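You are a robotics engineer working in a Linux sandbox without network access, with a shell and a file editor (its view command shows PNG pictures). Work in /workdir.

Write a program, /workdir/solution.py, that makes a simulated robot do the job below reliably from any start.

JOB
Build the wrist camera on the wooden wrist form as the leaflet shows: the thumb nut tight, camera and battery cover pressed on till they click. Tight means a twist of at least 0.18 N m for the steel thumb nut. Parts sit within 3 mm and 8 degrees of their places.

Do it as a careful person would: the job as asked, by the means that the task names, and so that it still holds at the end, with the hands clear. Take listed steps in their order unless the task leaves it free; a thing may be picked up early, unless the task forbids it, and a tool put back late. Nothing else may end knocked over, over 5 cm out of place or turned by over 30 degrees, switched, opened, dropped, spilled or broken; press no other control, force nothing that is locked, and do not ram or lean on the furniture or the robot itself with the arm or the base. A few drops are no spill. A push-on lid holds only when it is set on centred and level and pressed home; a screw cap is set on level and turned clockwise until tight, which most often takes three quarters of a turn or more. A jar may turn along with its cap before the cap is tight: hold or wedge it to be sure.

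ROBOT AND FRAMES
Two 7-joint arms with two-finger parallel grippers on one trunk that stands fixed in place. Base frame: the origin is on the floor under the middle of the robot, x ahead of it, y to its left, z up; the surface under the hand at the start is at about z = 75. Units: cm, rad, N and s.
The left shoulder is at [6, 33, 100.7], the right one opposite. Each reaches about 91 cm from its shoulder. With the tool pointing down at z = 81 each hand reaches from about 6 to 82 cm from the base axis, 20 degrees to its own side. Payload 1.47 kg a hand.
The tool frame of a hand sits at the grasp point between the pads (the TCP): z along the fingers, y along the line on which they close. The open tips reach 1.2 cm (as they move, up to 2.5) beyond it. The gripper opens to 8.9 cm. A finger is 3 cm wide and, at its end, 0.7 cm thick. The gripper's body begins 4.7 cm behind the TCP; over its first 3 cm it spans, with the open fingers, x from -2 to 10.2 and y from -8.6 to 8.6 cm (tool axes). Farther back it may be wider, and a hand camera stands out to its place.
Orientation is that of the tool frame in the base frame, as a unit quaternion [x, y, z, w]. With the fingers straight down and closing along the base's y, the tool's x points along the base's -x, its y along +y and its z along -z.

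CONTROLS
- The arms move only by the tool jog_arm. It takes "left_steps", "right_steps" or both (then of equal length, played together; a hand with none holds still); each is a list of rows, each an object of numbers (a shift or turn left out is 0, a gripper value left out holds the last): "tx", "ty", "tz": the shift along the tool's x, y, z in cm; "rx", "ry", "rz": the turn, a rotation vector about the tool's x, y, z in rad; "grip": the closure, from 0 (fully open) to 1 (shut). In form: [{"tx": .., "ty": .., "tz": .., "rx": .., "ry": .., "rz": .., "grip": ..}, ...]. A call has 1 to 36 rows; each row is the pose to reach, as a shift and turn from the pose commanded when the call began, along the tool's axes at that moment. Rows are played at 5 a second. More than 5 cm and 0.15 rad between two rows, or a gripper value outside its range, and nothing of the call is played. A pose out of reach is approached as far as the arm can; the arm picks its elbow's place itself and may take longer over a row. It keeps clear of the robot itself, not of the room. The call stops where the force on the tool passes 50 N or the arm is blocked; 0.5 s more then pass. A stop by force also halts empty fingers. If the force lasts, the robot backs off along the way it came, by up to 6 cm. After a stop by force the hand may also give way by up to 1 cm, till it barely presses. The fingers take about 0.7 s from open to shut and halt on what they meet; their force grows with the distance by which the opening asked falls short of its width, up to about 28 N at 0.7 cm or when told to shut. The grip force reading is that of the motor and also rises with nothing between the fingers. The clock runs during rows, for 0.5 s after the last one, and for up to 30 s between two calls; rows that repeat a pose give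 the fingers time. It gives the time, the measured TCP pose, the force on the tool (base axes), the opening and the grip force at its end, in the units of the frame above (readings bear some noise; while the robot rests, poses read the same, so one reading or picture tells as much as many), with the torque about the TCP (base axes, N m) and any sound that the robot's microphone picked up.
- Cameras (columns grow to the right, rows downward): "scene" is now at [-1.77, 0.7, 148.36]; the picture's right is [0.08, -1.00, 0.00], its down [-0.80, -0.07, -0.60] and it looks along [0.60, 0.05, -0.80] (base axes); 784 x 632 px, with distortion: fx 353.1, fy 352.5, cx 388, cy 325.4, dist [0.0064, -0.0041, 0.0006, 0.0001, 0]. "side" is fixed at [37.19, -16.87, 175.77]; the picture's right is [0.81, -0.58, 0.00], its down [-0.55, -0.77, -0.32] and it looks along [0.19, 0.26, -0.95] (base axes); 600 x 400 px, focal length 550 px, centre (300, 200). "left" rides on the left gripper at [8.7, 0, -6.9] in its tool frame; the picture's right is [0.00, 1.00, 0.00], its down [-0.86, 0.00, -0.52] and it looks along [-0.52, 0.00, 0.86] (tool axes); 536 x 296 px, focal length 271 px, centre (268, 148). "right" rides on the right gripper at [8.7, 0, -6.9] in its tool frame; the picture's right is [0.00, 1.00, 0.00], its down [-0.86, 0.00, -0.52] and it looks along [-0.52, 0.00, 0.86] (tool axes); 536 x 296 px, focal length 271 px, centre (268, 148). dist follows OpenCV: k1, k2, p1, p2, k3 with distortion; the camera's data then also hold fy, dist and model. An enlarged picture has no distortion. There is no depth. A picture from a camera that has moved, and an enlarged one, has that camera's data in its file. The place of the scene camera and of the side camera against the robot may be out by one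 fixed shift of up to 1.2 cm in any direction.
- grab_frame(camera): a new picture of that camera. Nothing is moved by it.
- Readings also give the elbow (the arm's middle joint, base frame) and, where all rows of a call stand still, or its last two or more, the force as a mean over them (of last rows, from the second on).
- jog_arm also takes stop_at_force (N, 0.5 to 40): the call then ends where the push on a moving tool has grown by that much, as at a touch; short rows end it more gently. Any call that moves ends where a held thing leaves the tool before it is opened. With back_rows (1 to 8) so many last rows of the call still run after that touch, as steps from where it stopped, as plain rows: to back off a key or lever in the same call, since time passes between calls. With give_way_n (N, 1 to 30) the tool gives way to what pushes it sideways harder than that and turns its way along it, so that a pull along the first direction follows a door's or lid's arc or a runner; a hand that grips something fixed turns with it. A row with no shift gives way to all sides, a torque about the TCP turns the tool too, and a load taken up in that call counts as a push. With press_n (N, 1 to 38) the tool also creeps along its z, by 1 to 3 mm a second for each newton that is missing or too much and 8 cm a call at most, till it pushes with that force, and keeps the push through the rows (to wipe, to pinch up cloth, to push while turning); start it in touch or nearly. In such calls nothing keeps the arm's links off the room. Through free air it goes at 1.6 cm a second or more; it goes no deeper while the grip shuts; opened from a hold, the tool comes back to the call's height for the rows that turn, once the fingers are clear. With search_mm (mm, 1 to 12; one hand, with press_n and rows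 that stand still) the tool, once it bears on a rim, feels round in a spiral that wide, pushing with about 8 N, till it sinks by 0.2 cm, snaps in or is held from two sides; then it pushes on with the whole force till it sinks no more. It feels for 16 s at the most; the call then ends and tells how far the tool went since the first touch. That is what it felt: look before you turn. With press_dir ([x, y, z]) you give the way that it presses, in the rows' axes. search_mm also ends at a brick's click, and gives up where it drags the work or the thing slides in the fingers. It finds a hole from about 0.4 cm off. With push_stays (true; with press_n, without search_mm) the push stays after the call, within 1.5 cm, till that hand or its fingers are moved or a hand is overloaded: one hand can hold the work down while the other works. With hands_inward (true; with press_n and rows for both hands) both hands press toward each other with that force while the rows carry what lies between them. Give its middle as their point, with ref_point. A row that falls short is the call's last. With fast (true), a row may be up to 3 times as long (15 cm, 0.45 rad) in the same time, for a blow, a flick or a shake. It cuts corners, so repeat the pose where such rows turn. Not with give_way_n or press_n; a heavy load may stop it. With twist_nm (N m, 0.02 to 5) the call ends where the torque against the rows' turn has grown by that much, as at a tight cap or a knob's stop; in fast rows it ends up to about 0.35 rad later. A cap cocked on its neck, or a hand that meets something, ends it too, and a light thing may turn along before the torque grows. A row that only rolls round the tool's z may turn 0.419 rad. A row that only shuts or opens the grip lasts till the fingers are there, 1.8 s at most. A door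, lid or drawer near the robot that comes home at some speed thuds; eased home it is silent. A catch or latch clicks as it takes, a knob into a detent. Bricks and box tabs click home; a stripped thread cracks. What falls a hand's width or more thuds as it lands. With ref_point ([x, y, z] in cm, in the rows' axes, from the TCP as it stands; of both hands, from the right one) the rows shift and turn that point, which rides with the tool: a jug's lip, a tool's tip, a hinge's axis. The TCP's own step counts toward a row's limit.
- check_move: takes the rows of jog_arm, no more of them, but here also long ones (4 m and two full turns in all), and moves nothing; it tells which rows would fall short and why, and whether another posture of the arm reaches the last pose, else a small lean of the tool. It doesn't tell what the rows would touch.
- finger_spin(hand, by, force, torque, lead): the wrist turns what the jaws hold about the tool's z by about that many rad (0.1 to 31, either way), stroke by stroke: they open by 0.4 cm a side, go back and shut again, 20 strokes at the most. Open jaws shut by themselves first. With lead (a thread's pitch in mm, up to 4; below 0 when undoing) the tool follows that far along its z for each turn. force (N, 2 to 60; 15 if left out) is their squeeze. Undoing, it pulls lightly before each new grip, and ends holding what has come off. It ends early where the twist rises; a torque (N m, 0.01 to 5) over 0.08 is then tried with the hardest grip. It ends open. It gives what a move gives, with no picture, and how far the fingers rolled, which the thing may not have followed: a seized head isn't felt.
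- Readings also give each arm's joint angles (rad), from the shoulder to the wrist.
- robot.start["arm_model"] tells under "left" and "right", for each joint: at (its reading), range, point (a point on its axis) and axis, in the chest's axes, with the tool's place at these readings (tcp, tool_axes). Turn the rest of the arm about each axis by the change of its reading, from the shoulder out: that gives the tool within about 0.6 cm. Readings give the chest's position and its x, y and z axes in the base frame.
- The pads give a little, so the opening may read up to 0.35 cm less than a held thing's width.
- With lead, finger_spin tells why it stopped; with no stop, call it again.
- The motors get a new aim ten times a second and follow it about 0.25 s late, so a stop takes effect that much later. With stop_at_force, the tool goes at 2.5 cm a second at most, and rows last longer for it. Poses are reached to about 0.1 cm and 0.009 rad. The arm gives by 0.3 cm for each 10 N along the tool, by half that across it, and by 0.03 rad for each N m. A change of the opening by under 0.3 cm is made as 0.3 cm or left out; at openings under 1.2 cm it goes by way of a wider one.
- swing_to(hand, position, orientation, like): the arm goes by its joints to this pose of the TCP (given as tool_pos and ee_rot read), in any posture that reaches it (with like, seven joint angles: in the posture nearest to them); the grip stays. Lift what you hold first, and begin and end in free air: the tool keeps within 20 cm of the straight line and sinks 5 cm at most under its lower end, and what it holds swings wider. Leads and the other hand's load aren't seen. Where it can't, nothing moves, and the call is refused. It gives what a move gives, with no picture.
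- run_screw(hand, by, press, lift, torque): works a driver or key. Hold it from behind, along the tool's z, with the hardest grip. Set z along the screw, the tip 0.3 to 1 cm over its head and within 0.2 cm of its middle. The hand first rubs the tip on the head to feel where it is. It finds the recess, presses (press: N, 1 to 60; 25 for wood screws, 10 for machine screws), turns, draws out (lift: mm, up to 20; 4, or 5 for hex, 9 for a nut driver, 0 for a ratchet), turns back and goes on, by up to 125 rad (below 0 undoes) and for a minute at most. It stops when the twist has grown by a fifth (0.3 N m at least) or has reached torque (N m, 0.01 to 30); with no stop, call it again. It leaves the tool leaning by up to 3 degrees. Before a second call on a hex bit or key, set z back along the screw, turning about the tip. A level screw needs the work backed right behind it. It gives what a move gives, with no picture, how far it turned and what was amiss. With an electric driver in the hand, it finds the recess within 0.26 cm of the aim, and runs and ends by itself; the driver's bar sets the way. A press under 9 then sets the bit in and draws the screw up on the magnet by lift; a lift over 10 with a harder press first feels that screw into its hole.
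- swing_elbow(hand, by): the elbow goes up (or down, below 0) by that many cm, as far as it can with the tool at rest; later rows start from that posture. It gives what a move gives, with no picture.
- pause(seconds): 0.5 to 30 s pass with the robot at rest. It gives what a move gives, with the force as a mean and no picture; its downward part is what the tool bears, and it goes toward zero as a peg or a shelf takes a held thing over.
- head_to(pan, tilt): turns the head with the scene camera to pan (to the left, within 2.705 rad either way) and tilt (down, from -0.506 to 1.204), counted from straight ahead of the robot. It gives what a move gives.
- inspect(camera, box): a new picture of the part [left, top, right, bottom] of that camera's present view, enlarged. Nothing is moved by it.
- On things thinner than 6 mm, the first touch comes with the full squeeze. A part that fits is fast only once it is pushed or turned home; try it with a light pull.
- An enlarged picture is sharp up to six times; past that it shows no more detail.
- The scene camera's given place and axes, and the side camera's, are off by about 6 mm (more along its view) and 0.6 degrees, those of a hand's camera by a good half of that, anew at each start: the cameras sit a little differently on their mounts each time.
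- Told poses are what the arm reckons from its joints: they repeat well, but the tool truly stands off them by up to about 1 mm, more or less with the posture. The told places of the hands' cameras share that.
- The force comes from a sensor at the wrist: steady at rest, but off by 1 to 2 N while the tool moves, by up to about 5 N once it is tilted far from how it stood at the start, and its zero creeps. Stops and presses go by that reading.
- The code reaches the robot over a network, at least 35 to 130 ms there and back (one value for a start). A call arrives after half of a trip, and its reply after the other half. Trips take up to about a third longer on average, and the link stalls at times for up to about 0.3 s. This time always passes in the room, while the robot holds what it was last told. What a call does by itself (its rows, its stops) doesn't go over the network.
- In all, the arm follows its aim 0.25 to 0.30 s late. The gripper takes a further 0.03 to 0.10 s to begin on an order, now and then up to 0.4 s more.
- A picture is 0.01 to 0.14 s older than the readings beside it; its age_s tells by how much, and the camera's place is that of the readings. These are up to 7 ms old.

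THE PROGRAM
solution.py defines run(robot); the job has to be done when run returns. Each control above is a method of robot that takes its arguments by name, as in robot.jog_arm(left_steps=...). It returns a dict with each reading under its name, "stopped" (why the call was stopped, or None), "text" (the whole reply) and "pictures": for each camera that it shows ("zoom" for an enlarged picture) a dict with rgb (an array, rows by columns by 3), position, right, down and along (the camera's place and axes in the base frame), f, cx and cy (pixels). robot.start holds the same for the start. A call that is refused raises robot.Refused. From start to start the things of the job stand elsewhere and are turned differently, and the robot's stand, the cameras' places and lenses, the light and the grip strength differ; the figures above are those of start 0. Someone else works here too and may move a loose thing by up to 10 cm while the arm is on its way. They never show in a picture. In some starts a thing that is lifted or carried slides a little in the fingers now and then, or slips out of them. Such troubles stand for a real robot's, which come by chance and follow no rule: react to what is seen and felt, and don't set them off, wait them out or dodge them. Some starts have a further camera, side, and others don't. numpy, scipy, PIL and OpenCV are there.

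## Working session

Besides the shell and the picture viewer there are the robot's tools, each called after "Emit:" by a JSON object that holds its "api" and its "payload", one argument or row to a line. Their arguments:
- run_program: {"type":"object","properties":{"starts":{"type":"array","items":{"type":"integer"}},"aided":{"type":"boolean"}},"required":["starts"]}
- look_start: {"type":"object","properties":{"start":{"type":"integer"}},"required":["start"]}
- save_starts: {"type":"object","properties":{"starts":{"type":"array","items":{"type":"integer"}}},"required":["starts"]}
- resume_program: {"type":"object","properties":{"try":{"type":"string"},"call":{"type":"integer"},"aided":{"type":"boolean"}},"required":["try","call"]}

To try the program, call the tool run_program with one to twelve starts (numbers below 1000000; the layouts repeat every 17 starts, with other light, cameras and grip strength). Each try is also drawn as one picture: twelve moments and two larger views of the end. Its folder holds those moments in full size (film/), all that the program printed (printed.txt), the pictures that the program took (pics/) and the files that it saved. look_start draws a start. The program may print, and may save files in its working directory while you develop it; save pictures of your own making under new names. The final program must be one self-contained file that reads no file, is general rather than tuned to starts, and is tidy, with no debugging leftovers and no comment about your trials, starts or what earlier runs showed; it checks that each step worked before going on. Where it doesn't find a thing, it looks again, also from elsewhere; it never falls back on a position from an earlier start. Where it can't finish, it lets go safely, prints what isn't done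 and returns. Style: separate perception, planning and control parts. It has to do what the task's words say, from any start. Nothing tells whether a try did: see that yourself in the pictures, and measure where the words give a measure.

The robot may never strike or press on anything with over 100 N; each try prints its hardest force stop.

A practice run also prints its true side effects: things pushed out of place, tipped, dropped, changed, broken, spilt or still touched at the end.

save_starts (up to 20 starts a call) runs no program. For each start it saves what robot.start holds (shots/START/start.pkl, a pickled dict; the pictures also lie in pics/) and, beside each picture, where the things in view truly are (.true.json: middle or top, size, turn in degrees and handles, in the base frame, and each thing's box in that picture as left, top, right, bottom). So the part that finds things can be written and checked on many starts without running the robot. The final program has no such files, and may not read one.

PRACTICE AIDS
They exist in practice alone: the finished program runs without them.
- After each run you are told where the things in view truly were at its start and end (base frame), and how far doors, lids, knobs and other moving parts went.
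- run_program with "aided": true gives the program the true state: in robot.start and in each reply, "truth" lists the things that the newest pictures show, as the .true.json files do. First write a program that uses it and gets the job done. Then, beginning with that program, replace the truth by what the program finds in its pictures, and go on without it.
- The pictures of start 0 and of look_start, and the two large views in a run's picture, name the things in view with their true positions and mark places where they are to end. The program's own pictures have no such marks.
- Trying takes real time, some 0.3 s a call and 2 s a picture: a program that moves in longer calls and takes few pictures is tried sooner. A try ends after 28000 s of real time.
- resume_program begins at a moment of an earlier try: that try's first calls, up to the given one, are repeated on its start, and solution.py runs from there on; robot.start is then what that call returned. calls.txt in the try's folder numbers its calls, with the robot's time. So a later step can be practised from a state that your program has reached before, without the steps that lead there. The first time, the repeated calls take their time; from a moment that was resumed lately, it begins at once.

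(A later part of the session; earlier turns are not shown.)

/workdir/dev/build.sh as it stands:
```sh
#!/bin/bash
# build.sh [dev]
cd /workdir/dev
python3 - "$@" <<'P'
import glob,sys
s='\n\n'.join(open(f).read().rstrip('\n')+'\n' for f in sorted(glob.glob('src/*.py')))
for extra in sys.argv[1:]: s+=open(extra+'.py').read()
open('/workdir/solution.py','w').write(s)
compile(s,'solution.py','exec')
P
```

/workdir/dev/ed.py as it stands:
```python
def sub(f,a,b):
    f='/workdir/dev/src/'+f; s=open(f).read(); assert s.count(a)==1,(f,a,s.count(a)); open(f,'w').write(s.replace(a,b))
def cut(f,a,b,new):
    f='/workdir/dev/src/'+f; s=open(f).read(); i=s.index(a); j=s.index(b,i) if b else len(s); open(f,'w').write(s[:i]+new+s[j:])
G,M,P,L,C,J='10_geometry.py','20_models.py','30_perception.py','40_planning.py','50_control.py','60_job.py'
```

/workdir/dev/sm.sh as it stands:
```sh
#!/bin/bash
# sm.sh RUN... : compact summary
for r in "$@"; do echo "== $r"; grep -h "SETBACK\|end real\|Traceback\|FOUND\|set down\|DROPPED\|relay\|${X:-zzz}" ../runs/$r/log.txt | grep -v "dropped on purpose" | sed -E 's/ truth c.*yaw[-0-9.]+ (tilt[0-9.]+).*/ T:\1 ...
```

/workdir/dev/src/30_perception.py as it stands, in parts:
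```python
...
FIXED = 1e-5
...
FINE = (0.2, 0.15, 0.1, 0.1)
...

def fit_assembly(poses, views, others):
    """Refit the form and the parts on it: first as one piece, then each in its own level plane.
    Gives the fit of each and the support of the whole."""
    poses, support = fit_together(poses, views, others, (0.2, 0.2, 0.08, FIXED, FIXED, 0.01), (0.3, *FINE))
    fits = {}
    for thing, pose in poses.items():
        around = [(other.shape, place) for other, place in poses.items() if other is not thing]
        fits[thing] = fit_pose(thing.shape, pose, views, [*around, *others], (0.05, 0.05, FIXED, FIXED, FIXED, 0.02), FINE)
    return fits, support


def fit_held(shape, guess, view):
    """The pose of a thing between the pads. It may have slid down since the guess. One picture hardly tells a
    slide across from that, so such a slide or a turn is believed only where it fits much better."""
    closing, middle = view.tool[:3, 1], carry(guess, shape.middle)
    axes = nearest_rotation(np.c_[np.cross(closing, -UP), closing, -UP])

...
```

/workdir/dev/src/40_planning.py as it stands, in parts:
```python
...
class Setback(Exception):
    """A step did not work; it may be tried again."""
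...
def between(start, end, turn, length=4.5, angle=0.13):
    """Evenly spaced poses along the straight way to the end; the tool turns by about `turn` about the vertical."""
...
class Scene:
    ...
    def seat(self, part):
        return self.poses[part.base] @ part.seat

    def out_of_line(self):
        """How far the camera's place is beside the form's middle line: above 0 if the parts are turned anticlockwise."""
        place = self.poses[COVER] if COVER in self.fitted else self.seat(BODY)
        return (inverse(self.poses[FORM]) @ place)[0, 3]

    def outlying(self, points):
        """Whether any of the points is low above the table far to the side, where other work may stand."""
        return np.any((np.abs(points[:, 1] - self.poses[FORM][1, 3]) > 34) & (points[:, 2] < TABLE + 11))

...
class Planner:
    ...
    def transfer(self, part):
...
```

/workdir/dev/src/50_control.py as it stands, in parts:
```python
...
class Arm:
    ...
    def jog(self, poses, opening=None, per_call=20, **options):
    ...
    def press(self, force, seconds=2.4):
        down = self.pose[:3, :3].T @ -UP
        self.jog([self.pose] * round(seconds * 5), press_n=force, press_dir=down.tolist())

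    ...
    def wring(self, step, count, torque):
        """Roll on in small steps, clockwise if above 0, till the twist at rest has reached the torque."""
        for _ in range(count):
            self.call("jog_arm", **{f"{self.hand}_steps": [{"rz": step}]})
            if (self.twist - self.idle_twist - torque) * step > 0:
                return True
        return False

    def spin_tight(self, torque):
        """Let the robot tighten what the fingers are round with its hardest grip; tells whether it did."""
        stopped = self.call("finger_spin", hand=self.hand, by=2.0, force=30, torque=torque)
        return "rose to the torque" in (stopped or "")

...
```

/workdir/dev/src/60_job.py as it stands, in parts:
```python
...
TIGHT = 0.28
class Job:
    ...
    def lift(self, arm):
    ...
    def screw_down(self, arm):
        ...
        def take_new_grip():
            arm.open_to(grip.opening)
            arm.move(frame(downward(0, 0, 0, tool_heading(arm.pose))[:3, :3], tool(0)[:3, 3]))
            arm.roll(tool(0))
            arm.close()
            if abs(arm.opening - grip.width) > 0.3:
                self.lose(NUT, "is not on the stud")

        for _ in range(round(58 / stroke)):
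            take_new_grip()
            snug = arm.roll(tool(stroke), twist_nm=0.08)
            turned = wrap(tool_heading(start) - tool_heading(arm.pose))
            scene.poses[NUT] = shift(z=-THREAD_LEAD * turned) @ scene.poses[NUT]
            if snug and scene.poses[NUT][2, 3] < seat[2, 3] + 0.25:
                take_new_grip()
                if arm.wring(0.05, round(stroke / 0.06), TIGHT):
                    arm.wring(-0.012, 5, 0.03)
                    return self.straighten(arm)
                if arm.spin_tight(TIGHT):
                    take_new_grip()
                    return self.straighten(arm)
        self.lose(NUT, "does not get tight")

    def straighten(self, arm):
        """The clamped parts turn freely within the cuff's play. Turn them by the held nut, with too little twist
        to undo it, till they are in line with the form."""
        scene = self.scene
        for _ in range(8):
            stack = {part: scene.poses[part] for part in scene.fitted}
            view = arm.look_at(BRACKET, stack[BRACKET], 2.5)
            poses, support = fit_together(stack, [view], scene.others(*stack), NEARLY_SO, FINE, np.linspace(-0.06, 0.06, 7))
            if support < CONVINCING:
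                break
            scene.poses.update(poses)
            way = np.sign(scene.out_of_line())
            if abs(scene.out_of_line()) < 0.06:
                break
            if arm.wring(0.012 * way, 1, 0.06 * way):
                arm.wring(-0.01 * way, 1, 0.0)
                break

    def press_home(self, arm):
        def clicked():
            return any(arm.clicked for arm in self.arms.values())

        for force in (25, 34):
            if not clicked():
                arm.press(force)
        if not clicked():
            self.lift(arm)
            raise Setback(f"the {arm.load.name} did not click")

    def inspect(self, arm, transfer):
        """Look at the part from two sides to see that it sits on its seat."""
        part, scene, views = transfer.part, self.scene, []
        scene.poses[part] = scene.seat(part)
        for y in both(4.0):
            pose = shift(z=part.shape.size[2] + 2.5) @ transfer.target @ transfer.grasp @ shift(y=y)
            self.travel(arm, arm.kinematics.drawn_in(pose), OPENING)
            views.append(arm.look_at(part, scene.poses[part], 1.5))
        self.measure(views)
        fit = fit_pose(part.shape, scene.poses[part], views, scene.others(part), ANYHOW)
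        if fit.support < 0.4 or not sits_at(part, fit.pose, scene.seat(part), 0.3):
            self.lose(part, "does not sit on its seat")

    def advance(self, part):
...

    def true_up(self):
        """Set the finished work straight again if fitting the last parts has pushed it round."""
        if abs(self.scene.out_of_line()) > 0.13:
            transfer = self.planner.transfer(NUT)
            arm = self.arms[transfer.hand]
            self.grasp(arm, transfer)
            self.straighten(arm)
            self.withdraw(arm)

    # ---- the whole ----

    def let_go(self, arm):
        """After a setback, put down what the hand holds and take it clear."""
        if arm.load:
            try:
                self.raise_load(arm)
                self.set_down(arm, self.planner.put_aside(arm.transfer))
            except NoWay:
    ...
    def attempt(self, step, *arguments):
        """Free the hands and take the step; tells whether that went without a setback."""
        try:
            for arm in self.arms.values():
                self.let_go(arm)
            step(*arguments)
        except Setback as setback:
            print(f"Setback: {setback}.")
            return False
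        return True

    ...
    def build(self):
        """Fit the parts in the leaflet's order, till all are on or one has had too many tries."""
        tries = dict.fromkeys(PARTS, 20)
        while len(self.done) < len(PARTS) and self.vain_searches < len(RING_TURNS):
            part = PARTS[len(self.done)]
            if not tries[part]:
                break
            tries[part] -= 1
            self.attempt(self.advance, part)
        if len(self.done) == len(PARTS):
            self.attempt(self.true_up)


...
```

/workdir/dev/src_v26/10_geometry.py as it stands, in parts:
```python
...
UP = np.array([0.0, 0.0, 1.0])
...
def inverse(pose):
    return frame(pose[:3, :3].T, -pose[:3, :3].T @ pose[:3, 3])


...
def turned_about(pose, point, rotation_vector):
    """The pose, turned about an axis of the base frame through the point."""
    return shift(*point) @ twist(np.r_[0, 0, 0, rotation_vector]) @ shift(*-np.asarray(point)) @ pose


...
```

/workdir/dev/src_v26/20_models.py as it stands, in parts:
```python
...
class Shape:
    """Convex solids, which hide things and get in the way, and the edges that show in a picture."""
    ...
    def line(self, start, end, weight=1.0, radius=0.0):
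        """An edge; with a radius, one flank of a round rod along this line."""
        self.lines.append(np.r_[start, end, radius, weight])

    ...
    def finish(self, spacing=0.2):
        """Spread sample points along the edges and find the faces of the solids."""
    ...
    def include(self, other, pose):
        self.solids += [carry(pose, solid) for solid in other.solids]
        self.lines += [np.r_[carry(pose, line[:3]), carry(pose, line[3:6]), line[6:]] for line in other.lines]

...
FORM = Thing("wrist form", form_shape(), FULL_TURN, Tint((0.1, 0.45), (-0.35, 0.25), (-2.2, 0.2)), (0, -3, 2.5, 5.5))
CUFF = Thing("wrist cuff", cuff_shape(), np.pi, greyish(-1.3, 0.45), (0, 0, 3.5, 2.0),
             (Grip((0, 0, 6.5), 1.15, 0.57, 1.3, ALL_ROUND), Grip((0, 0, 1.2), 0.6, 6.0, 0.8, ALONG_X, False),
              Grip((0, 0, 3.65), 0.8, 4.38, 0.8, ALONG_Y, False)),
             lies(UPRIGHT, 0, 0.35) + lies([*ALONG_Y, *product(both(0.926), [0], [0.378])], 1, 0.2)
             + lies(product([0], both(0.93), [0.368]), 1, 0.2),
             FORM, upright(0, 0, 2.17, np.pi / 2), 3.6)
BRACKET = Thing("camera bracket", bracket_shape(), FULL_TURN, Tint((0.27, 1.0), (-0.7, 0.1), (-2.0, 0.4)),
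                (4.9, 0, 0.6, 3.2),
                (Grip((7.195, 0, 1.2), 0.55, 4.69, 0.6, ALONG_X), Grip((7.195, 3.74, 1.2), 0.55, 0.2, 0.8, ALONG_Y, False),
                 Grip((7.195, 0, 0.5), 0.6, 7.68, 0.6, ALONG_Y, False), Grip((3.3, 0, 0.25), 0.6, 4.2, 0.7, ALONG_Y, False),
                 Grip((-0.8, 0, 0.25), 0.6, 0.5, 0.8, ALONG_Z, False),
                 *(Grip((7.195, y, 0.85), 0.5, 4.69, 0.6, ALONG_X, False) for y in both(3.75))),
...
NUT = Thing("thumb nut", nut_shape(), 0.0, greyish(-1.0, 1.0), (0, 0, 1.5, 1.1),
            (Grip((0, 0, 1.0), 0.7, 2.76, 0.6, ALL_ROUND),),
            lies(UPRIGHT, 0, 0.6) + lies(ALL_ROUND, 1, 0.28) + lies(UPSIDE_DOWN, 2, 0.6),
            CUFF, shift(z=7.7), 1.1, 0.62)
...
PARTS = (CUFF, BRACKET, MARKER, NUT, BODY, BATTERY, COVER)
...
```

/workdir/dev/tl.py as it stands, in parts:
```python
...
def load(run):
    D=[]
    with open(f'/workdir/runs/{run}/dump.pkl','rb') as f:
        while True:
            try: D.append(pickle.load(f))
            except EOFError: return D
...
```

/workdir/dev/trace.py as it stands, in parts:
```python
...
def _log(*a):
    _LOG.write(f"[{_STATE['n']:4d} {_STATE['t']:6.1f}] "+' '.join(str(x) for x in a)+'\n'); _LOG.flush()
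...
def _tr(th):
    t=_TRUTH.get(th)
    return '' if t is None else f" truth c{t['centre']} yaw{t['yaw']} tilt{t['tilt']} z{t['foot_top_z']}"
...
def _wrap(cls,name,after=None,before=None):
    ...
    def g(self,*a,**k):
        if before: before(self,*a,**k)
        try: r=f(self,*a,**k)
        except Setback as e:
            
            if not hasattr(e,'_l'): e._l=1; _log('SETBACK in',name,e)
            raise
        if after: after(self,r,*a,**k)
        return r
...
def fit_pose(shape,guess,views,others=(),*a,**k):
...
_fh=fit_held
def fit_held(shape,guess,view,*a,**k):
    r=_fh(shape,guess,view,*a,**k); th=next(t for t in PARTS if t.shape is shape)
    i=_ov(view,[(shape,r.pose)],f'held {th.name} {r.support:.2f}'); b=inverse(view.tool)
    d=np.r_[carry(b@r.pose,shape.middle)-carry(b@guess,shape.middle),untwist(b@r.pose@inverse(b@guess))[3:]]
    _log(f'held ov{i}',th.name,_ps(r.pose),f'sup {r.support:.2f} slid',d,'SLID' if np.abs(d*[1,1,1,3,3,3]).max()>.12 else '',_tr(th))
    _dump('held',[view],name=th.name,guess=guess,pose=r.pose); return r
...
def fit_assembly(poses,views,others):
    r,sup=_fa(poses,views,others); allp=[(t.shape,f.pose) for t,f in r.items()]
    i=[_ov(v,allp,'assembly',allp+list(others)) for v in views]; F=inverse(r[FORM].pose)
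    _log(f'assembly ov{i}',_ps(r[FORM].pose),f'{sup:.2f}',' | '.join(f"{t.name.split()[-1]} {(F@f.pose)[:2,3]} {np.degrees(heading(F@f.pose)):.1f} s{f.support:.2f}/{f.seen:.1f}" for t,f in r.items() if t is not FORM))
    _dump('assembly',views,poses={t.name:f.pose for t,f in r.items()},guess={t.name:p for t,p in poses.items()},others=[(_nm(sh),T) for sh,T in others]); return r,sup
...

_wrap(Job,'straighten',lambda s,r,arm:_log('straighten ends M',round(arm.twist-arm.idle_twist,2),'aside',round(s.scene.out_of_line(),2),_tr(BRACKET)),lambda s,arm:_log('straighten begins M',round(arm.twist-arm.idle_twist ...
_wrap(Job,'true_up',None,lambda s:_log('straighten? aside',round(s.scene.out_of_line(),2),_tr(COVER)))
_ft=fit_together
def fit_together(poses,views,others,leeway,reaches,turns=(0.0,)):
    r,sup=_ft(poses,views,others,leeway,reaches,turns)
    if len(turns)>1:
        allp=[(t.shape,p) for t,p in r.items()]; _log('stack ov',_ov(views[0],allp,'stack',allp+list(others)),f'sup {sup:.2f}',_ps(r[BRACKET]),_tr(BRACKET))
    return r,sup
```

```bash
cd /workdir/dev; sed -n 330,620p src/30_perception.py
```

```text
    def misses(values):
        corners = carry(upright(*values[6:8], TABLE, values[8]), thing.shape.corners[::4])
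        gaps = [carry(told @ twist(values[:6]), seen) - corners for told, seen in sightings]
        return np.r_[np.ravel(gaps), 0.3 * values[:6] / MOUNT_LEEWAY]

    values = least_squares(misses, np.r_[np.zeros(6), pose[:2, 3], heading(pose)], loss="soft_l1", f_scale=0.2).x
    return twist(values[:6]), upright(*values[6:8], TABLE, values[8])


def calibrate(camera, thing, pose, views):
    """Find the camera's true seat on its mount together with the pose of a thing seen from all sides."""
    camera.correction, pose = reconcile(thing, pose, views)
    prior = np.diag(np.r_[2.0, 2.0, 0.1, 1e-4, 1e-4, 1.0, MOUNT_LEEWAY] ** -2.0)
    moved = np.r_[np.zeros(6), untwist(camera.correction)]
    for reach in (0.4, 0.3, 0.2, 0.15, 0.12, 0.12, 0.12):
        origin = pose[:3, 3]
        normal, pull = prior.copy(), prior @ moved
        for view in views:
            matches = match_edges(view, thing.shape, pose, reach)
            of_camera = -matches.slopes(view.pose[:3, 3]) @ np.kron(np.eye(2), view.pose[:3, :3])
            slopes = np.c_[matches.slopes(origin), of_camera]
            weighted = slopes.T * matches.trust(reach)
            normal += weighted @ slopes
            pull += weighted @ matches.misses
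        step = -np.linalg.solve(normal, pull)
        moved += step
        pose = shift(*step[:3]) @ turned_about(pose, origin, step[3:6])
        camera.correction = camera.correction @ twist(step[6:])
    return Fit(pose, *edge_support(thing.shape, pose, views, ()))


def mark_evidence(part, pose, views, others):
    """Above 0 where the views show the part's marks, below 0 where they show plain faces instead."""
    evidence = 0.0
    for view, mark in product(views, part.marks):
        facing = unit(carry(inverse(pose), view.pose[:3, 3]) - mark.points.mean(0)) @ mark.normal
        points = carry(pose, mark.points)
        columns, rows = view.project(points[view.shows(points, others)]).round().astype(int).T
        if facing > 0.05 and len(rows) > 0.6 * len(points):
            dark, bright = np.percentile(view.colours[rows, columns, 2], (25, 95))
            evidence += facing * min(bright - dark - mark.contrast, mark.contrast)
    return evidence


def right_way_round(part, pose, views, others, twins):
    """The pose, or the twin that the part's marks speak for, and whether they settle it.
    Where they do not, the one that is most nearly upright."""
    poses = [pose, *(pose @ twin for twin in twins)]
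    evidence = np.array([mark_evidence(part, pose, views, others) for pose in poses])
    likely = [pose for pose, value in zip(poses, evidence) if value > evidence.max() - 0.03]
    return min(likely, key=lambda pose: round(tilt(pose), 2)), len(likely) == 1


def telling_pixels(view, part, known):
    """Where the part's tint can only be the part's own: not on the fingers, nor on known things of a like tint."""
    telling = np.ones((view.height, view.width), np.uint8)
    for thing, pose in sorted(known.items(), key=lambda entry: entry[1][2, 3]):
        telling[silhouette(view, thing.shape, pose) > 0] = thing.tint.red != part.tint.red
    return cv2.erode(telling * (1 - silhouette(view, *view.blockers[0])), np.ones((5, 5), np.uint8))


class TintGauge:
    """Tells how well a part's silhouette is filled with its tint in a view, for many shifts at once."""
    PIXELS_PER_CM = 3.0

    def __init__(self, part, view, known, place, shifts):
        self.shape, self.view, self.place = part.shape, view, place
        self.shrink = self.PIXELS_PER_CM / view.scale(place)
        self.half = int(1.3 * part.shape.radius * self.PIXELS_PER_CM) + 2
        slides = np.round(self.pixels(place + shifts)).astype(int)
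        reach = np.abs(slides).max()
        self.columns, self.rows = (slides + reach).T
        telling = telling_pixels(view, part, known)
        may_hide = np.any([silhouette(view, thing.shape, pose) for thing, pose in known.items()], axis=0)
        evidence = telling * np.where(view.tinted(part.tint), 1.0, np.where(may_hide, -0.3, -1.0)).astype(np.float32)
        corner = self.half + reach - self.shrink * view.project(place)
        self.evidence = cv2.warpAffine(cv2.GaussianBlur(evidence, (0, 0), 0.5 / self.shrink),
                                       np.c_[self.shrink * np.eye(2), corner], (2 * (self.half + reach) + 1,) * 2)

    def pixels(self, points):
        return self.shrink * (self.view.project(points) - self.view.project(self.place))

    def scores(self, pose):
        """The pose has the part's middle at the place."""
        mask = np.zeros((2 * self.half + 1,) * 2, np.float32)
        corners = np.round(8 * (self.pixels(carry(pose, self.shape.corners)) + self.half)).astype(np.int32)
        for solid in np.split(corners, np.cumsum([len(solid) for solid in self.shape.solids])[:-1]):
            cv2.fillConvexPoly(mask, cv2.convexHull(solid), 1.0, shift=3)
        return cv2.matchTemplate(self.evidence, mask, cv2.TM_CCORR)[self.rows, self.columns]


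def all_turns(part, yaw_step, spacing=np.pi / 6):
    """Turns of the part about its middle that cover every way in which it may have fallen."""
    for polar in np.arange(0, np.pi + 0.01, spacing):
        count = max(1, round(part.period * np.sin(polar) / spacing))
        for azimuth, yaw in product(np.arange(count) * part.period / count, np.arange(0, FULL_TURN, yaw_step)):
            yield upright(0, 0, 0, yaw) @ leaning(polar) @ upright(0, 0, 0, azimuth) @ shift(*-part.shape.middle)


def filling_poses(part, place, views, known, keep=12):
    """Rough poses near the place in which the part covers most of what shows its tint."""
    steps = np.arange(-1, 1, 0.4 / (0.8 * part.shape.radius + 1)) * (0.8 * part.shape.radius + 1)
    shifts = lattice(steps, steps, steps[(steps + place[2] > TABLE) & (np.abs(steps) < 4.5)])
    gauges = [TintGauge(part, view, known, place, shifts) for view in views]

    def rated(pose):
        scores = sum(gauge.scores(pose) for gauge in gauges)
        return scores.max(), pose, shifts[scores.argmax()]

    def best_first(poses):
        return sorted(map(rated, poses), key=lambda entry: -entry[0])

    chosen = []
    for _, pose, _ in best_first(shift(*place) @ turn for turn in all_turns(part, np.pi / 6)):
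        if len(chosen) < keep and all(apart(part.like(pose, other), other)[1] > 0.7 for other in chosen):
            chosen.append(pose)
    for pose in chosen:
        for step in (0.25, 0.25, 0.12, 0.12, 0.06):
            _, pose, offset = best_first(turned_about(pose, place, step * axis) for axis in (0 * UP, *np.eye(3), *-np.eye(3)))[0]
        yield shift(*offset) @ pose


def pin_down(part, place, views, known):
    """The best fit of the part near the place, however it may lie, on the table or on the known things."""
    shape, others = part.shape, [(thing.shape, pose) for thing, pose in known.items()]
    reach, yaw_step = 0.4 * shape.radius + 1.0, 0.75 / min(shape.radius, 4.0)
    steps = np.linspace(-reach, reach, 11)

    def merit(fit):
        points = carry(fit.pose, shape.sparse.points)
        gap = min([points[:, 2].min() - TABLE] + [other.gap(carry(inverse(pose), points)).min() for other, pose in others])
        return (fit.support - BY_CHANCE) * fit.seen / (1 + (max(0.0, abs(gap) - 0.2) / 0.3) ** 2)

    def refined(poses, leeway, reaches=(0.7, 0.5, 0.35, 0.25, 0.15, 0.1)):
        return sorted((fit_pose(shape, pose, views, others, leeway, reaches) for pose in poses), key=merit, reverse=True)

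    def edged(poses, shifts, keep):
        swept = [slid_scores(shape.sparse, poses, shifts, view, others, 0.15 * reach) for view in views]
        scores = sum(score - BY_CHANCE * amount for score, amount in swept)
        return [shift(*shifts[scores[index].argmax()]) @ poses[index] for index in np.argsort(-scores.max(1))[:keep]]

    def jolted(fit):
        jolts = np.r_[np.zeros((1, 6)), np.eye(6), -np.eye(6)] * (0.3, 0.3, 0.3, 0.15, 0.15, 0.15)
        poses = [shift(*jolt[:3]) @ turned_about(fit.pose, carry(fit.pose, shape.middle), jolt[3:]) for jolt in jolts]
        better = refined(poses, FREE, (0.35, 0.25, 0.18, 0.12, 0.1))[0]
        return jolted(better) if merit(better) > merit(fit) + 0.05 else better

    filling = refined(filling_poses(part, place, views, known), FREE)
    place = carry(filling[0].pose, shape.middle) if merit(filling[0]) > 0.1 else place
    resting = [part.grounded(upright(0, 0, 0, yaw) @ turned_down(lie.down), place)
               for lie, yaw in product(part.lies, np.arange(0, FULL_TURN, yaw_step))]
    level = refined(edged(resting, lattice(steps, steps, [0]), 16), ON_TABLE)[0]
    turns = [shift(*place) @ turn for turn in all_turns(part, yaw_step)]
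    edging = refined(edged(turns, lattice(steps, steps, steps), 24), FREE) if shape.radius < 5 else []
    askew = max(map(jolted, [level, *filling[:2], *edging[:2]]), key=merit)
    best = askew if merit(askew) > 1.2 * max(0.0, merit(level)) else level
    singly = [fit_pose(shape, best.pose, [view], others, WITHIN_SCATTER, FINE) for view in views]
    support = sum(fit.support * fit.seen for fit in singly) / max(0.5, sum(fit.seen for fit in singly))
    return Fit(part.settled(right_way_round(part, best.pose, views, others, part.twins)[0]), support, best.seen)


def stray_places(part, views, known, table):
    """Places where the views agree on something of the part's tint and size that the known things
    do not explain, the likeliest first."""
    points = np.r_[lattice(np.arange(21, 100), np.arange(-50, 50), [TABLE + 1.0, TABLE + 2.0]),
                   carry(known[FORM], lattice(np.arange(-9, 10), np.arange(-14, 9), np.arange(3, 14)))]
    gaps = np.min([thing.shape.gap(carry(inverse(pose), points)) for thing, pose in known.items()], axis=0)
    possible = (gaps > 0.4) & ((gaps < 3) | (points[:, 2] < TABLE + 2.5)) & (table.leaflet_gap(points) > -1)
    points, was_free = points[possible], ((gaps < 3) | ~table.cluttered(points))[possible]
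    votes, voters = np.zeros((2, len(points)))
    for view in views:
        telling = telling_pixels(view, part, known)
        sums = cv2.integral(np.dstack([telling, telling * view.tinted(part.tint)]))
        shown = view.shows(points, [(thing.shape, pose) for thing, pose in known.items()])
        say, inner = shares_round(view, sums, points[shown], 0.8 * part.spot[3])
        votes[shown] += say * (inner - shares_round(view, sums, points[shown], part.shape.radius + 1.5)[1])
        voters[shown] += say
    scores = votes / (voters + 0.7) * np.where(was_free, 1.0, 0.75)
    while scores.max() > 0.22:
        place = points[scores.argmax()]
        scores[np.linalg.norm(points - place, axis=1) < part.shape.radius + 1.0] = 0
        yield place


def shares_round(view, sums, points, radius):
    """From the running sums of a mask and of a part of it: the mask's share of the square round each point,
    and the part's share of that."""
    half = radius * view.focal / carry(inverse(view.pose), points)[:, 2:]
    (left, top), (right, bottom) = (np.round(view.project(points) + side * half).astype(int)
                                    .clip(0, (view.width, view.height)).T for side in (-1, 1))
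    whole, part = (sums[bottom, right] - sums[top, right] - sums[bottom, left] + sums[top, left]).T
    return whole / (2 * half[:, 0]) ** 2, part / np.maximum(whole, 1)


class TableMap:
    """Wide views laid out on the table as seen from above: where it is bare and where leaflets stand."""
    CELL = 0.4
    XS, YS = np.arange(20, 100, CELL), np.arange(-50, 50, CELL)
    CELLS = np.stack(np.meshgrid(XS, YS, indexing="ij"), -1)

    def __init__(self):
        self.bare = np.zeros(self.CELLS.shape[:2], np.float32)
        self.paper = np.zeros_like(self.bare)
        self.clutter = self.bare == 0
        self.leaflet_feet = np.full(len(self.YS), 1e3)

    def laid_out(self, view, tint, height):
        """For each cell at this height, whether the view shows it, and whether in the tint."""
        pixels = view.project(np.insert(self.CELLS, 2, TABLE + height, axis=2)).astype(np.float32)
        clear = 1 - cv2.dilate(silhouette(view, *view.blockers[0]), np.ones((21, 21), np.uint8))
        layers = np.dstack([clear, clear * view.tinted(tint)])
        return cv2.split(cv2.remap(layers, pixels, None, cv2.INTER_NEAREST).astype(np.float32))

    def disc(self, radius):
        size = 2 * int(radius / self.CELL) + 1
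        return cv2.getStructuringElement(cv2.MORPH_ELLIPSE, (size, size))

    def add(self, view):
        self.bare = np.maximum(self.bare, self.laid_out(view, WOOD, 0)[1])
        self.note_clutter()

    def note_leaflets(self, view):
        """Only for views from before the building, since the pale parts on the form would pass for paper."""
        self.paper = np.maximum(self.paper, self.laid_out(view, PAPER, 0)[1])
        paper = cv2.morphologyEx(self.paper * (1 - self.bare), cv2.MORPH_CLOSE, self.disc(0.8))
        paper = cv2.morphologyEx(paper, cv2.MORPH_OPEN, np.ones((3, int(9 / self.CELL)), np.uint8))
        paper[self.XS < 65] = 0
        feet = np.where(paper.any(0), self.XS[paper.argmax(0)], 1e3).astype(np.float32)[None]
        feet = cv2.morphologyEx(feet, cv2.MORPH_OPEN, np.ones((1, int(14 / self.CELL)), np.uint8))
        self.leaflet_feet = cv2.erode(feet, np.ones((1, int(4 / self.CELL)), np.uint8))[0] - 1.0

    def leaflet_gap(self, points):
        """How far the points are in front of the leaflets, which lean back."""
        columns = np.searchsorted(self.YS, points[:, 1]).clip(0, len(self.YS) - 1)
        return self.leaflet_feet[columns] + 0.4 * (points[:, 2] - TABLE) - points[:, 0]

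    def within(self, place, radius):
        return np.hypot(self.XS[:, None] - place[0], self.YS - place[1]) < radius

    def is_bare(self, place, radius):
        return self.bare[self.within(place, radius)].mean() > 0.97

    def mark(self, place, radius, bare):
        self.bare[self.within(place, radius)] = bare
        self.note_clutter()

    def note_clutter(self):
        self.clutter = cv2.dilate(cv2.morphologyEx(1 - self.bare, cv2.MORPH_OPEN, self.disc(0.8)), self.disc(0.8)) > 0

    def cluttered(self, points):
        """Which points are low above cells that are not known to be bare."""
        rows, columns = (np.searchsorted(cells, values).clip(0, len(cells) - 1)
                         for cells, values in zip((self.XS, self.YS), points.T))
        return self.clutter[rows, columns] & (points[:, 2] < TABLE + 5.0)

    def candidates(self, view, things):
        """Places where the view shows a patch of a thing's tint and size, each with the things it may be."""
        places = []
        for thing in things:
            height, radius = thing.spot[2:]
            inner, outer = self.disc(radius).astype(np.float32), self.disc(radius * 1.5 + 2).astype(np.float32)
            shown, tinted = self.laid_out(view, thing.tint, height)
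            tinted[self.XS[:, None] > self.leaflet_feet + 1.0 + height] = 0
            score = cv2.filter2D(tinted, -1, inner / inner.sum()) - 0.7 * cv2.filter2D(tinted, -1, outer / outer.sum())
            score[cv2.filter2D(shown, -1, inner / inner.sum()) < 0.8] = 0
            for _ in range(12):
                if score.max() < 0.3:
                    break
                place = peak = self.CELLS[np.unravel_index(score.argmax(), score.shape)]
                for _ in range(4):
                    place = self.CELLS[(tinted > 0) & self.within(place, 1.7 * radius)].mean(0)
                score[self.within(peak, radius + 1.5) | self.within(place, 1.7 * radius + 1.5)] = 0
                group = next((group for group in places if np.linalg.norm(group[0][1] - place) < 2.5), None)
                if group is None:
                    places.append(group := [])
                group.append((thing, place))
        return places


def assign(sightings, least):
    """From (rating, thing, pose) sightings the best pose of each thing, no two in one place."""
    found, places = {}, []
    for rating, thing, pose in sorted(sightings, key=lambda entry: -entry[0]):
        if rating > least and thing not in found:
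            place = carry(pose, thing.shape.middle)
            if all(np.linalg.norm((place - other)[:2]) > 3 for other in places):
                found[thing] = pose
                places.append(place)
    return found
```

```bash
cd /workdir/dev; cp -r src src_v33; python3 - <<'E'
from ed import *
cut(J,"    def straighten(self, arm):","    def inspect(self, arm, transfer):",'''    def press_home(self, arm):
        def clicked():
            return any(arm.clicked for arm in self.arms.values())

        held = inverse(arm.pose) @ self.scene.poses[arm.transfer.part]
        for force in (25, 34):
            if not clicked():
                arm.press(force)
        if not clicked():
            self.lift(arm)
            raise Setback(f"the {arm.load.name} did not click")
        self.straighten(arm, held)

    def straighten(self, arm, held):
        """The nut drags the bracket round on its pegs. Ease it back into line by the part that has just clicked on."""
        scene = self.scene
        for _ in range(2):
            angle = scene.out_of_line(arm.pose @ held)
            if abs(angle) > 0.012:
                arm.jog(between(arm.pose, scene.round_stud(arm.pose, -angle), 0.0, 0.05), stop_at_force=7)
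        turn = scene.out_of_line(arm.pose @ held) - scene.out_of_line(scene.seat(arm.transfer.part))
        scene.poses.update({part: scene.round_stud(scene.poses[part], turn) for part in scene.fitted})

''')
sub(J,'''                if arm.wring(0.05, round(stroke / 0.06), TIGHT):
                    arm.wring(-0.012, 5, 0.03)
                    return self.straighten(arm)
                if arm.spin_tight(TIGHT):
                    take_new_grip()
                    return self.straighten(arm)
''','''                if arm.wring(0.05, round(stroke / 0.06), TIGHT):
                    arm.wring(0.05, 1, TIGHT)
                    arm.wring(-0.012, 5, 0.03)
                    return
                if arm.spin_tight(TIGHT):
                    return
''')
cut(J,"    def true_up(self):","    # ---- the whole ----","")
sub(J,'''        if len(self.done) == len(PARTS):
            self.attempt(self.true_up)
''','')
cut(L,"    def out_of_line(self):","    def outlying(",'''    def out_of_line(self, pose):
        """The angle by which a part on the bracket's tray stands anticlockwise of the form's middle line."""
        x, y = (inverse(self.poses[FORM]) @ pose)[:2, 3]
        return np.arctan2(x, -y)

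    def round_stud(self, pose, angle):
        return turned_about(pose, self.poses[CUFF][:3, 3], angle * UP)

''')
cut(P,"def fit_together(","def fit_held(",'''def fit_assembly(poses, views, others):
    """Refit the form and the parts on it: first as one piece, then each in its own level plane.
    Gives the fit of each and the support of the whole."""
    whole, back = Shape(), inverse(poses[FORM])
    for thing, pose in poses.items():
        whole.include(thing.shape, back @ pose)
    overall = fit_pose(whole.finish(), poses[FORM], views, others, (0.2, 0.2, 0.08, FIXED, FIXED, 0.01), (0.3, *FINE))
    poses = {thing: overall.pose @ back @ pose for thing, pose in poses.items()}
    fits = {}
    for thing, pose in poses.items():
        around = [(other.shape, place) for other, place in poses.items() if other is not thing]
        fits[thing] = fit_pose(thing.shape, pose, views, [*around, *others], (0.05, 0.05, FIXED, FIXED, FIXED, 0.02), FINE)
    return fits, overall.support


''')
s=open('trace.py').read()
i=s.index("_wrap(Job,'straighten'")
s=s[:i]+'''_wrap(Job,'straighten',lambda s,r,arm,h:_log('straighten ends','aside',round(7.2*s.scene.out_of_line(arm.pose@h),2),_tr(arm.transfer.part)),lambda s,arm,h:_log('straighten begins aside',round(7.2*s.scene.out_of_line(arm.pose@h),2),_tr(arm.transfer.part),'nut',_tr(NUT)))
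_wrap(Job,'screw_down',lambda s,r,arm:_log('screwed',_tr(NUT),_tr(BRACKET),_tr(CUFF)))
'''
open('trace.py','w').write(s)
E
./build.sh trace; grep -n "spin_tight" -A4 src/50_control.py
```

```text
115:    def spin_tight(self, torque):
116-        """Let the robot tighten what the fingers are round with its hardest grip; tells whether it did."""
117-        stopped = self.call("finger_spin", hand=self.hand, by=2.0, force=30, torque=torque)
118-        return "rose to the torque" in (stopped or "")
119-
```

```bash
cd /workdir/dev; python3 - <<'E'
from ed import *
sub(J,'''        """Free the hands and take the step; tells whether that went without a setback."""''','''        """Free the hands and take the step; tells whether that went without a setback.
        Pictures that the sums can make nothing of count as one too."""''')
sub(J,"except Setback as setback:\n            print","except (Setback, ArithmeticError, LookupError, ValueError, cv2.error) as setback:\n            print")
s=open('trace.py').read()
s=s.replace("""        except Setback as e:
            
            if not hasattr(e,'_l'): e._l=1; _log('SETBACK in',name,e)
            raise""","""        except Exception as e:
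            if not hasattr(e,'_l'): e._l=1; _log('SETBACK in',name,e if isinstance(e,Setback) else _tb.format_exc())
            raise""")
open('trace.py','w').write(s)
E
grep -n "except Exception as e" trace.py; ./build.sh trace
```

```text
44:        except Exception as e:
```

Emit:
{"api": "run_program", "payload": {
  "starts": [43,47,51,52],
  "aided": true
}}

```text
start 43: the program ran to its end; ended at 604 s after 468 calls; force stops 0; side effects: none; picture: runs/033_start43/film.png
truly, at the start (base frame, cm): wrist cuff middle [44.7, 0.2, 79.4], turned -81.0 degrees; camera bracket middle [66.9, 20.4, 75.8], turned 142.0 degrees; marker block middle [33.4, 7.3, 76.6], turned -33.0 degrees; camera battery middle [35.9, -25.2, 76.3], turned 24.0 degrees; steel thumb nut middle [72.9, -5.4, 75.7], turned -61.0 degrees; camera body middle [57.9, -25.2, 76.7], turned -84.0 degrees; battery cover middle [49.9, -13.1, 75.8], turned -122.0 degrees; charging box lid middle [62.5, -39.5, 76.7], turned 0.0 degrees
truly, at the end (base frame, cm): wrist cuff middle [58.5, 2.0, 81.6], turned -91.0 degrees; camera bracket middle [58.5, -1.7, 82.0], turned -91.0 degrees; marker block middle [58.5, 2.0, 83.3], turned -91.0 degrees; camera battery middle [58.4, -5.2, 84.6], turned -91.0 degrees; steel thumb nut middle [58.5, 2.0, 85.6], turned -61.0 degrees; camera body middle [58.1, -5.2, 83.4], turned -91.0 degrees; battery cover middle [58.5, -5.2, 85.7], turned 89.0 degrees; drive card middle [40.0, 57.3, 77.1], turned 0.0 degrees; cooler fan middle [28.5, 60.0, 75.6], turned -100.0 degrees; memory stick middle [40.0, 60.9, 77.4], turned -90.0 degrees; card holder middle [40.0, 63.5, 76.0], turned -90.0 degrees; black thumb nut middle [50.0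, 58.5, 75.7], turned 90.0 degrees; heat sink middle [28.5, 70.0, 76.0], turned -84.0 degrees; charging box lid middle [62.5, -39.5, 76.7], turned 0.0 degrees; black thumb nut middle [55.5, 58.5, 75.7], turned 90.0 degrees
The wrist camera is built.

start 47: the program ran to its end; ended at 750 s after 534 calls; force stops 0; side effects: none; picture: runs/033_start47/film.png
truly, at the start (base frame, cm): wrist cuff middle [68.3, 11.1, 79.4], turned 160.0 degrees; camera bracket middle [75.6, 33.9, 75.8], turned 112.0 degrees; marker block middle [42.8, 18.6, 76.6], turned -109.0 degrees; camera battery middle [56.4, 24.0, 76.3], turned -51.0 degrees; steel thumb nut middle [56.8, -4.4, 75.7], turned 76.0 degrees; camera body middle [44.0, -1.2, 76.7], turned -179.0 degrees; battery cover middle [51.6, -16.4, 75.8], turned 123.0 degrees; charging box lid middle [62.5, -29.5, 76.7], turned 0.0 degrees
truly, at the end (base frame, cm): wrist cuff middle [58.5, 12.0, 81.6], turned -91.0 degrees; camera bracket middle [58.5, 8.3, 82.0], turned -91.0 degrees; marker block middle [58.5, 12.1, 83.3], turned 88.0 degrees; camera battery middle [58.5, 4.8, 84.6], turned 89.0 degrees; steel thumb nut middle [58.5, 12.0, 85.6], turned -11.0 degrees; camera body middle [58.1, 4.9, 83.4], turned -91.0 degrees; battery cover middle [58.5, 4.9, 85.7], turned 89.0 degrees; charging box middle [57.0, -52.0, 79.1], turned -90.0 degrees; drive card middle [40.0, 67.3, 77.1], turned 0.0 degrees; cooler fan middle [28.5, 70.0, 75.6], turned -100.0 degrees; memory stick middle [40.0, 70.9, 77.4], turned -90.0 degrees; charging box lid middle [62.5, -29.5, 76.7], turned 0.0 degrees
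Setback: the marker block is not quite where it was taken to be.
Setback: the marker block no longer lies where it did.
Setback: the battery will not go down onto its seat.
The wrist camera is built.

start 51: the program ran to its end; ended at 683 s after 474 calls; force stops 0; side effects: none; picture: runs/033_start51/film.png
truly, at the start (base frame, cm): wrist cuff middle [48.8, 1.7, 79.4], turned -91.0 degrees; camera bracket middle [43.7, 13.5, 75.8], turned 172.0 degrees; marker block middle [53.6, 31.6, 76.6], turned 98.0 degrees; camera battery middle [48.0, -6.8, 76.3], turned -105.0 degrees; steel thumb nut middle [69.3, -9.6, 75.7], turned -105.0 degrees; camera body middle [65.1, 14.1, 76.7], turned 159.0 degrees; battery cover middle [65.5, -28.0, 75.8], turned 135.0 degrees; charging box lid middle [62.5, -39.5, 76.7], turned 0.0 degrees; charging box middle [57.0, -62.0, 79.1], turned -90.0 degrees
truly, at the end (base frame, cm): wrist cuff middle [58.6, 2.0, 81.6], turned -90.0 degrees; camera bracket middle [58.6, -1.7, 82.0], turned -91.0 degrees; marker block middle [58.7, 2.1, 83.3], turned 89.0 degrees; camera battery middle [58.6, -5.1, 84.6], turned 90.0 degrees; steel thumb nut middle [58.6, 2.0, 85.6], turned -163.0 degrees; camera body middle [58.2, -5.1, 83.4], turned -91.0 degrees; battery cover middle [58.6, -5.1, 85.7], turned -91.0 degrees; drive card middle [40.0, 57.3, 77.1], turned 0.0 degrees; cooler fan middle [28.5, 60.0, 75.6], turned -100.0 degrees; memory stick middle [40.0, 60.9, 77.4], turned -90.0 degrees; card holder middle [40.0, 63.5, 76.0], turned -90.0 degrees; black thumb nut middle [50.0, 58.5, 75.7], turned 90.0 degrees; heat sink middle [28.5, 70.0, 76.0], turned -84.0 degrees; charging box lid middle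 [62.5, -39.5, 76.7], turned 0.0 degrees; black thumb nut middle [55.5, 58.5, 75.7], turned 90.0 degrees
Setback: the camera bracket no longer lies where it did.
The wrist camera is built.

start 52: the program ran to its end; ended at 576 s after 436 calls; force stops 0; side effects: none; picture: runs/033_start52/film.png
truly, at the start (base frame, cm): wrist cuff middle [40.0, 14.6, 79.4], turned -58.0 degrees; camera bracket middle [67.2, 31.0, 75.8], turned -96.0 degrees; marker block middle [50.3, 29.0, 76.6], turned -104.0 degrees; camera battery middle [65.0, 9.4, 76.3], turned 51.0 degrees; steel thumb nut middle [61.4, -15.5, 75.7], turned 74.0 degrees; camera body middle [39.9, -18.2, 76.7], turned -122.0 degrees; battery cover middle [50.8, -11.9, 75.8], turned -140.0 degrees
truly, at the end (base frame, cm): wrist cuff middle [58.6, 2.0, 81.6], turned -90.0 degrees; camera bracket middle [58.6, -1.9, 82.0], turned -91.0 degrees; marker block middle [58.7, 2.0, 83.3], turned -90.0 degrees; camera battery middle [58.6, -5.3, 84.6], turned 89.0 degrees; steel thumb nut middle [58.6, 2.0, 85.6], turned -102.0 degrees; camera body middle [58.2, -5.3, 83.4], turned -91.0 degrees; battery cover middle [58.5, -5.3, 85.7], turned -91.0 degrees; drive card middle [40.0, 57.3, 77.1], turned 0.0 degrees; cooler fan middle [28.5, 60.0, 75.6], turned -100.0 degrees; memory stick middle [40.0, 60.9, 77.4], turned -90.0 degrees; card holder middle [40.0, 63.5, 76.0], turned -90.0 degrees; black thumb nut middle [50.0, 58.5, 75.7], turned 90.0 degrees; heat sink middle [28.5, 70.0, 76.0], turned -84.0 degrees; charging box lid middle [62.5, -39.5, 76.7], turned 0.0 degrees; black thumb nut middle [55.5, 58.5, 75.7], turned 90.0 degrees
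The wrist camera is built.
```

```bash
cd /workdir/dev; for r in 033_start43 033_start47 033_start51 033_start52; do echo == $r; grep -h "straighten\|screwed\|stop_at_force': 7" ../runs/$r/log.txt | cut -c1-260; done; ./sm.sh 033_start47 033_start51
```

```text
== 033_start43
[ 350  446.0] screwed  truth c[58.5, 2.1, 85.6] yaw-60.0 tilt0 z[84.9, 86.4]  truth c[58.6, -1.7, 82.1] yaw-90.0 tilt0 z[81.2, 82.9]  truth c[58.5, 2.1, 81.6] yaw-91.0 tilt0 z[77.2, 86.0]
[ 384  489.0] straighten begins aside 0.32  truth c[58.4, -5.1, 83.4] yaw-90.0 tilt0 z[81.7, 85.2] nut  truth c[58.6, 2.1, 85.6] yaw-59.0 tilt0 z[84.9, 86.4]
[ 385  491.1]    jog_arm right 7 {'stop_at_force': 7} -> [58.71, -5.12, 85.6] w 4.08 F [-2.9, -5.5, 21.7] M [-0.19, 0.11, 1.0] q [ 0.44  0.53  0.06  1.65 -0.04  0.96  0.53] [] 
[ 386  493.1]    jog_arm right 7 {'stop_at_force': 7} -> [58.44, -5.17, 85.57] w 4.08 F [-0.5, -4.7, 20.6] M [-0.38, 0.07, 1.12] q [ 0.44  0.52  0.06  1.67 -0.04  0.95  0.57] [] 
[ 386  493.1] straighten ends aside 0.06  truth c[58.1, -5.2, 83.4] yaw-91.0 tilt0 z[81.7, 85.2]
[ 457  590.2] straighten begins aside 0.26  truth c[58.7, -5.1, 85.7] yaw90.0 tilt0 z[84.9, 86.5] nut  truth c[58.6, 2.1, 85.6] yaw-60.0 tilt0 z[84.9, 86.4]
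[ 458  592.1]    jog_arm right 6 {'stop_at_force': 7} -> [58.66, -5.09, 87.44] w 5.64 F [-1.7, -3.8, 21.9] M [-0.02, 0.08, 0.84] q [ 0.21  0.52  0.34  1.63 -0.21  1.01 -0.93] [] 
[ 459  593.9]    jog_arm right 6 {'stop_at_force': 7} -> [58.45, -5.15, 87.41] w 5.68 F [-1.2, -4.1, 20.1] M [-0.08, -0.05, 1.13] q [ 0.22  0.52  0.34  1.64 -0.21  1.01 -0.9 ] [] 
[ 459  593.9] straighten ends aside 0.04  truth c[58.5, -5.2, 85.7] yaw88.0 tilt0 z[84.9, 86.5]
== 033_start47
[ 347  503.4] screwed  truth c[58.5, 12.0, 85.6] yaw-10.0 tilt0 z[84.9, 86.4]  truth c[58.6, 8.3, 82.0] yaw-90.0 tilt0 z[81.2, 82.9]  truth c[58.5, 12.0, 81.6] yaw-91.0 tilt0 z[77.2, 86.0]
[ 382  551.9] straighten begins aside 0.14  truth c[58.4, 4.9, 83.4] yaw-90.0 tilt0 z[81.7, 85.2] nut  truth c[58.6, 12.1, 85.6] yaw-9.0 tilt0 z[84.9, 86.4]
[ 383  553.1]    jog_arm right 3 {'stop_at_force': 7} -> [58.7, 4.88, 85.66] w 4.05 F [-4.6, -6.5, 22.5] M [-0.31, 0.23, 0.8] q [ 0.49  0.72  0.2   1.34 -0.16  1.08 -2.42] [] 
[ 384  554.4]    jog_arm right 3 {'stop_at_force': 7} -> [58.67, 4.88, 85.61] w 4.07 F [-3.1, -6.3, 20.8] M [-0.25, 0.11, 0.94] q [ 0.49  0.72  0.19  1.35 -0.16  1.07 -2.41] [] 
[ 384  554.4] straighten ends aside 0.13  truth c[58.3, 4.9, 83.4] yaw-90.0 tilt0 z[81.7, 85.2]
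[ 523  734.1] straighten begins aside 0.24  truth c[58.7, 4.9, 85.7] yaw90.0 tilt0 z[84.9, 86.5] nut  truth c[58.6, 12.1, 85.6] yaw-9.0 tilt0 z[84.9, 86.4]
[ 524  735.7]    jog_arm right 5 {'stop_at_force': 7} -> [58.63, 4.86, 87.47] w 5.63 F [-3.1, -5.0, 23.3] M [-0.16, 0.15, 0.69] q [ 0.63  0.68  0.    1.35 -0.02  1.09 -0.92] [] 
[ 525  737.5]    jog_arm right 6 {'stop_at_force': 7} -> [58.45, 4.84, 87.47] w 5.63 F [-0.7, -4.4, 21.4] M [-0.19, 0.06, 1.01] q [ 0.63  0.68 -0.    1.36 -0.02  1.08 -0.89] [] 
[ 525  737.5] straighten ends aside 0.08  truth c[58.5, 4.9, 85.7] yaw89.0 tilt0 z[84.9, 86.5]
== 033_start51
[ 353  502.0] screwed  truth c[58.6, 2.0, 85.7] yaw-163.0 tilt1 z[84.9, 86.4]  truth c[58.5, -1.7, 82.1] yaw-91.0 tilt1 z[81.2, 83.0]  truth c[58.6, 2.0, 81.6] yaw-91.0 tilt1 z[77.2, 86.0]
[ 390  566.1] straighten begins aside 0.08  truth c[58.3, -5.2, 83.4] yaw-90.0 tilt0 z[81.7, 85.2] nut  truth c[58.6, 1.9, 85.6] yaw-162.0 tilt0 z[84.9, 86.4]
[ 390  566.1] straighten ends aside 0.08  truth c[58.3, -5.2, 83.4] yaw-90.0 tilt0 z[81.7, 85.2]
[ 463  666.6] straighten begins aside 0.23  truth c[58.7, -5.1, 85.7] yaw-89.0 tilt0 z[84.9, 86.5] nut  truth c[58.6, 2.0, 85.6] yaw-161.0 tilt0 z[84.9, 86.4]
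[ 464  668.2]    jog_arm right 5 {'stop_at_force': 7} -> [58.63, -5.03, 87.5] w 5.6 F [-5.4, -2.8, 22.2] M [0.0, 0.25, 0.49] q [ 1.1   0.65 -0.78  1.61  0.51  1.08  1.76] [] 
[ 465  669.5]    jog_arm right 3 {'stop_at_force': 7} -> [58.61, -5.02, 87.49] w 5.64 F [-4.4, -3.2, 21.8] M [-0.05, 0.1, 0.92] q [ 1.1   0.65 -0.78  1.61  0.5   1.08  1.77] [] 
[ 465  669.5] straighten ends aside 0.12  truth c[58.6, -5.1, 85.7] yaw-91.0 tilt0 z[84.9, 86.5]
== 033_start52
[ 323  432.3] screwed  truth c[58.5, 2.0, 85.6] yaw-102.0 tilt0 z[84.9, 86.4]  truth c[58.4, -1.8, 82.0] yaw-91.0 tilt0 z[81.2, 82.9]  truth c[58.5, 2.0, 81.6] yaw-91.0 tilt0 z[77.2, 86.0]
[ 357  472.7] straighten begins aside 0.07  truth c[58.2, -5.2, 83.4] yaw-91.0 tilt0 z[81.7, 85.2] nut  truth c[58.6, 2.0, 85.6] yaw-101.0 tilt0 z[84.9, 86.4]
[ 357  472.7] straighten ends aside 0.07  truth c[58.2, -5.2, 83.4] yaw-91.0 tilt0 z[81.7, 85.2]
[ 425  562.9] straighten begins aside 0.17  truth c[58.7, -5.3, 85.7] yaw-90.0 tilt0 z[84.9, 86.5] nut  truth c[58.6, 1.9, 85.7] yaw-100.0 tilt0 z[84.9, 86.4]
[ 426  564.3]    jog_arm left 4 {'stop_at_force': 7} -> [58.62, -5.38, 87.48] w 5.6 F [-8.0, 5.1, 23.9] M [0.18, 0.26, 0.6] q [ 0.72  0.72 -0.14  1.3   0.1   1.13 -1.  ] [] 
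[ 427  565.7]    jog_arm left 4 {'stop_at_force': 7} -> [58.52, -5.36, 87.44] w 5.65 F [-4.8, 3.5, 22.0] M [0.15, 0.13, 0.64] q [ 0.72  0.71 -0.13  1.31  0.09  1.12 -1.01] [] 
[ 427  565.7] straighten ends aside 0.07  truth c[58.6, -5.3, 85.7] yaw-91.0 tilt0 z[84.9, 86.5]
== 033_start47
154 !! the marker block is not quite where it was taken to be;166 !! the marker block no longer lies where it did;189 FOUND marker block (40,13,75 t0) T0;451 !! the battery will not go down onto its seat;460 set down battery (57,23,75 t0) T0;534 end real 474 cuff T:tilt0
== 033_start51
134 !! the bracket no longer lies where it did;157 FOUND bracket (53,14,75 t0) T0;474 end real 427 cuff T:tilt0
```

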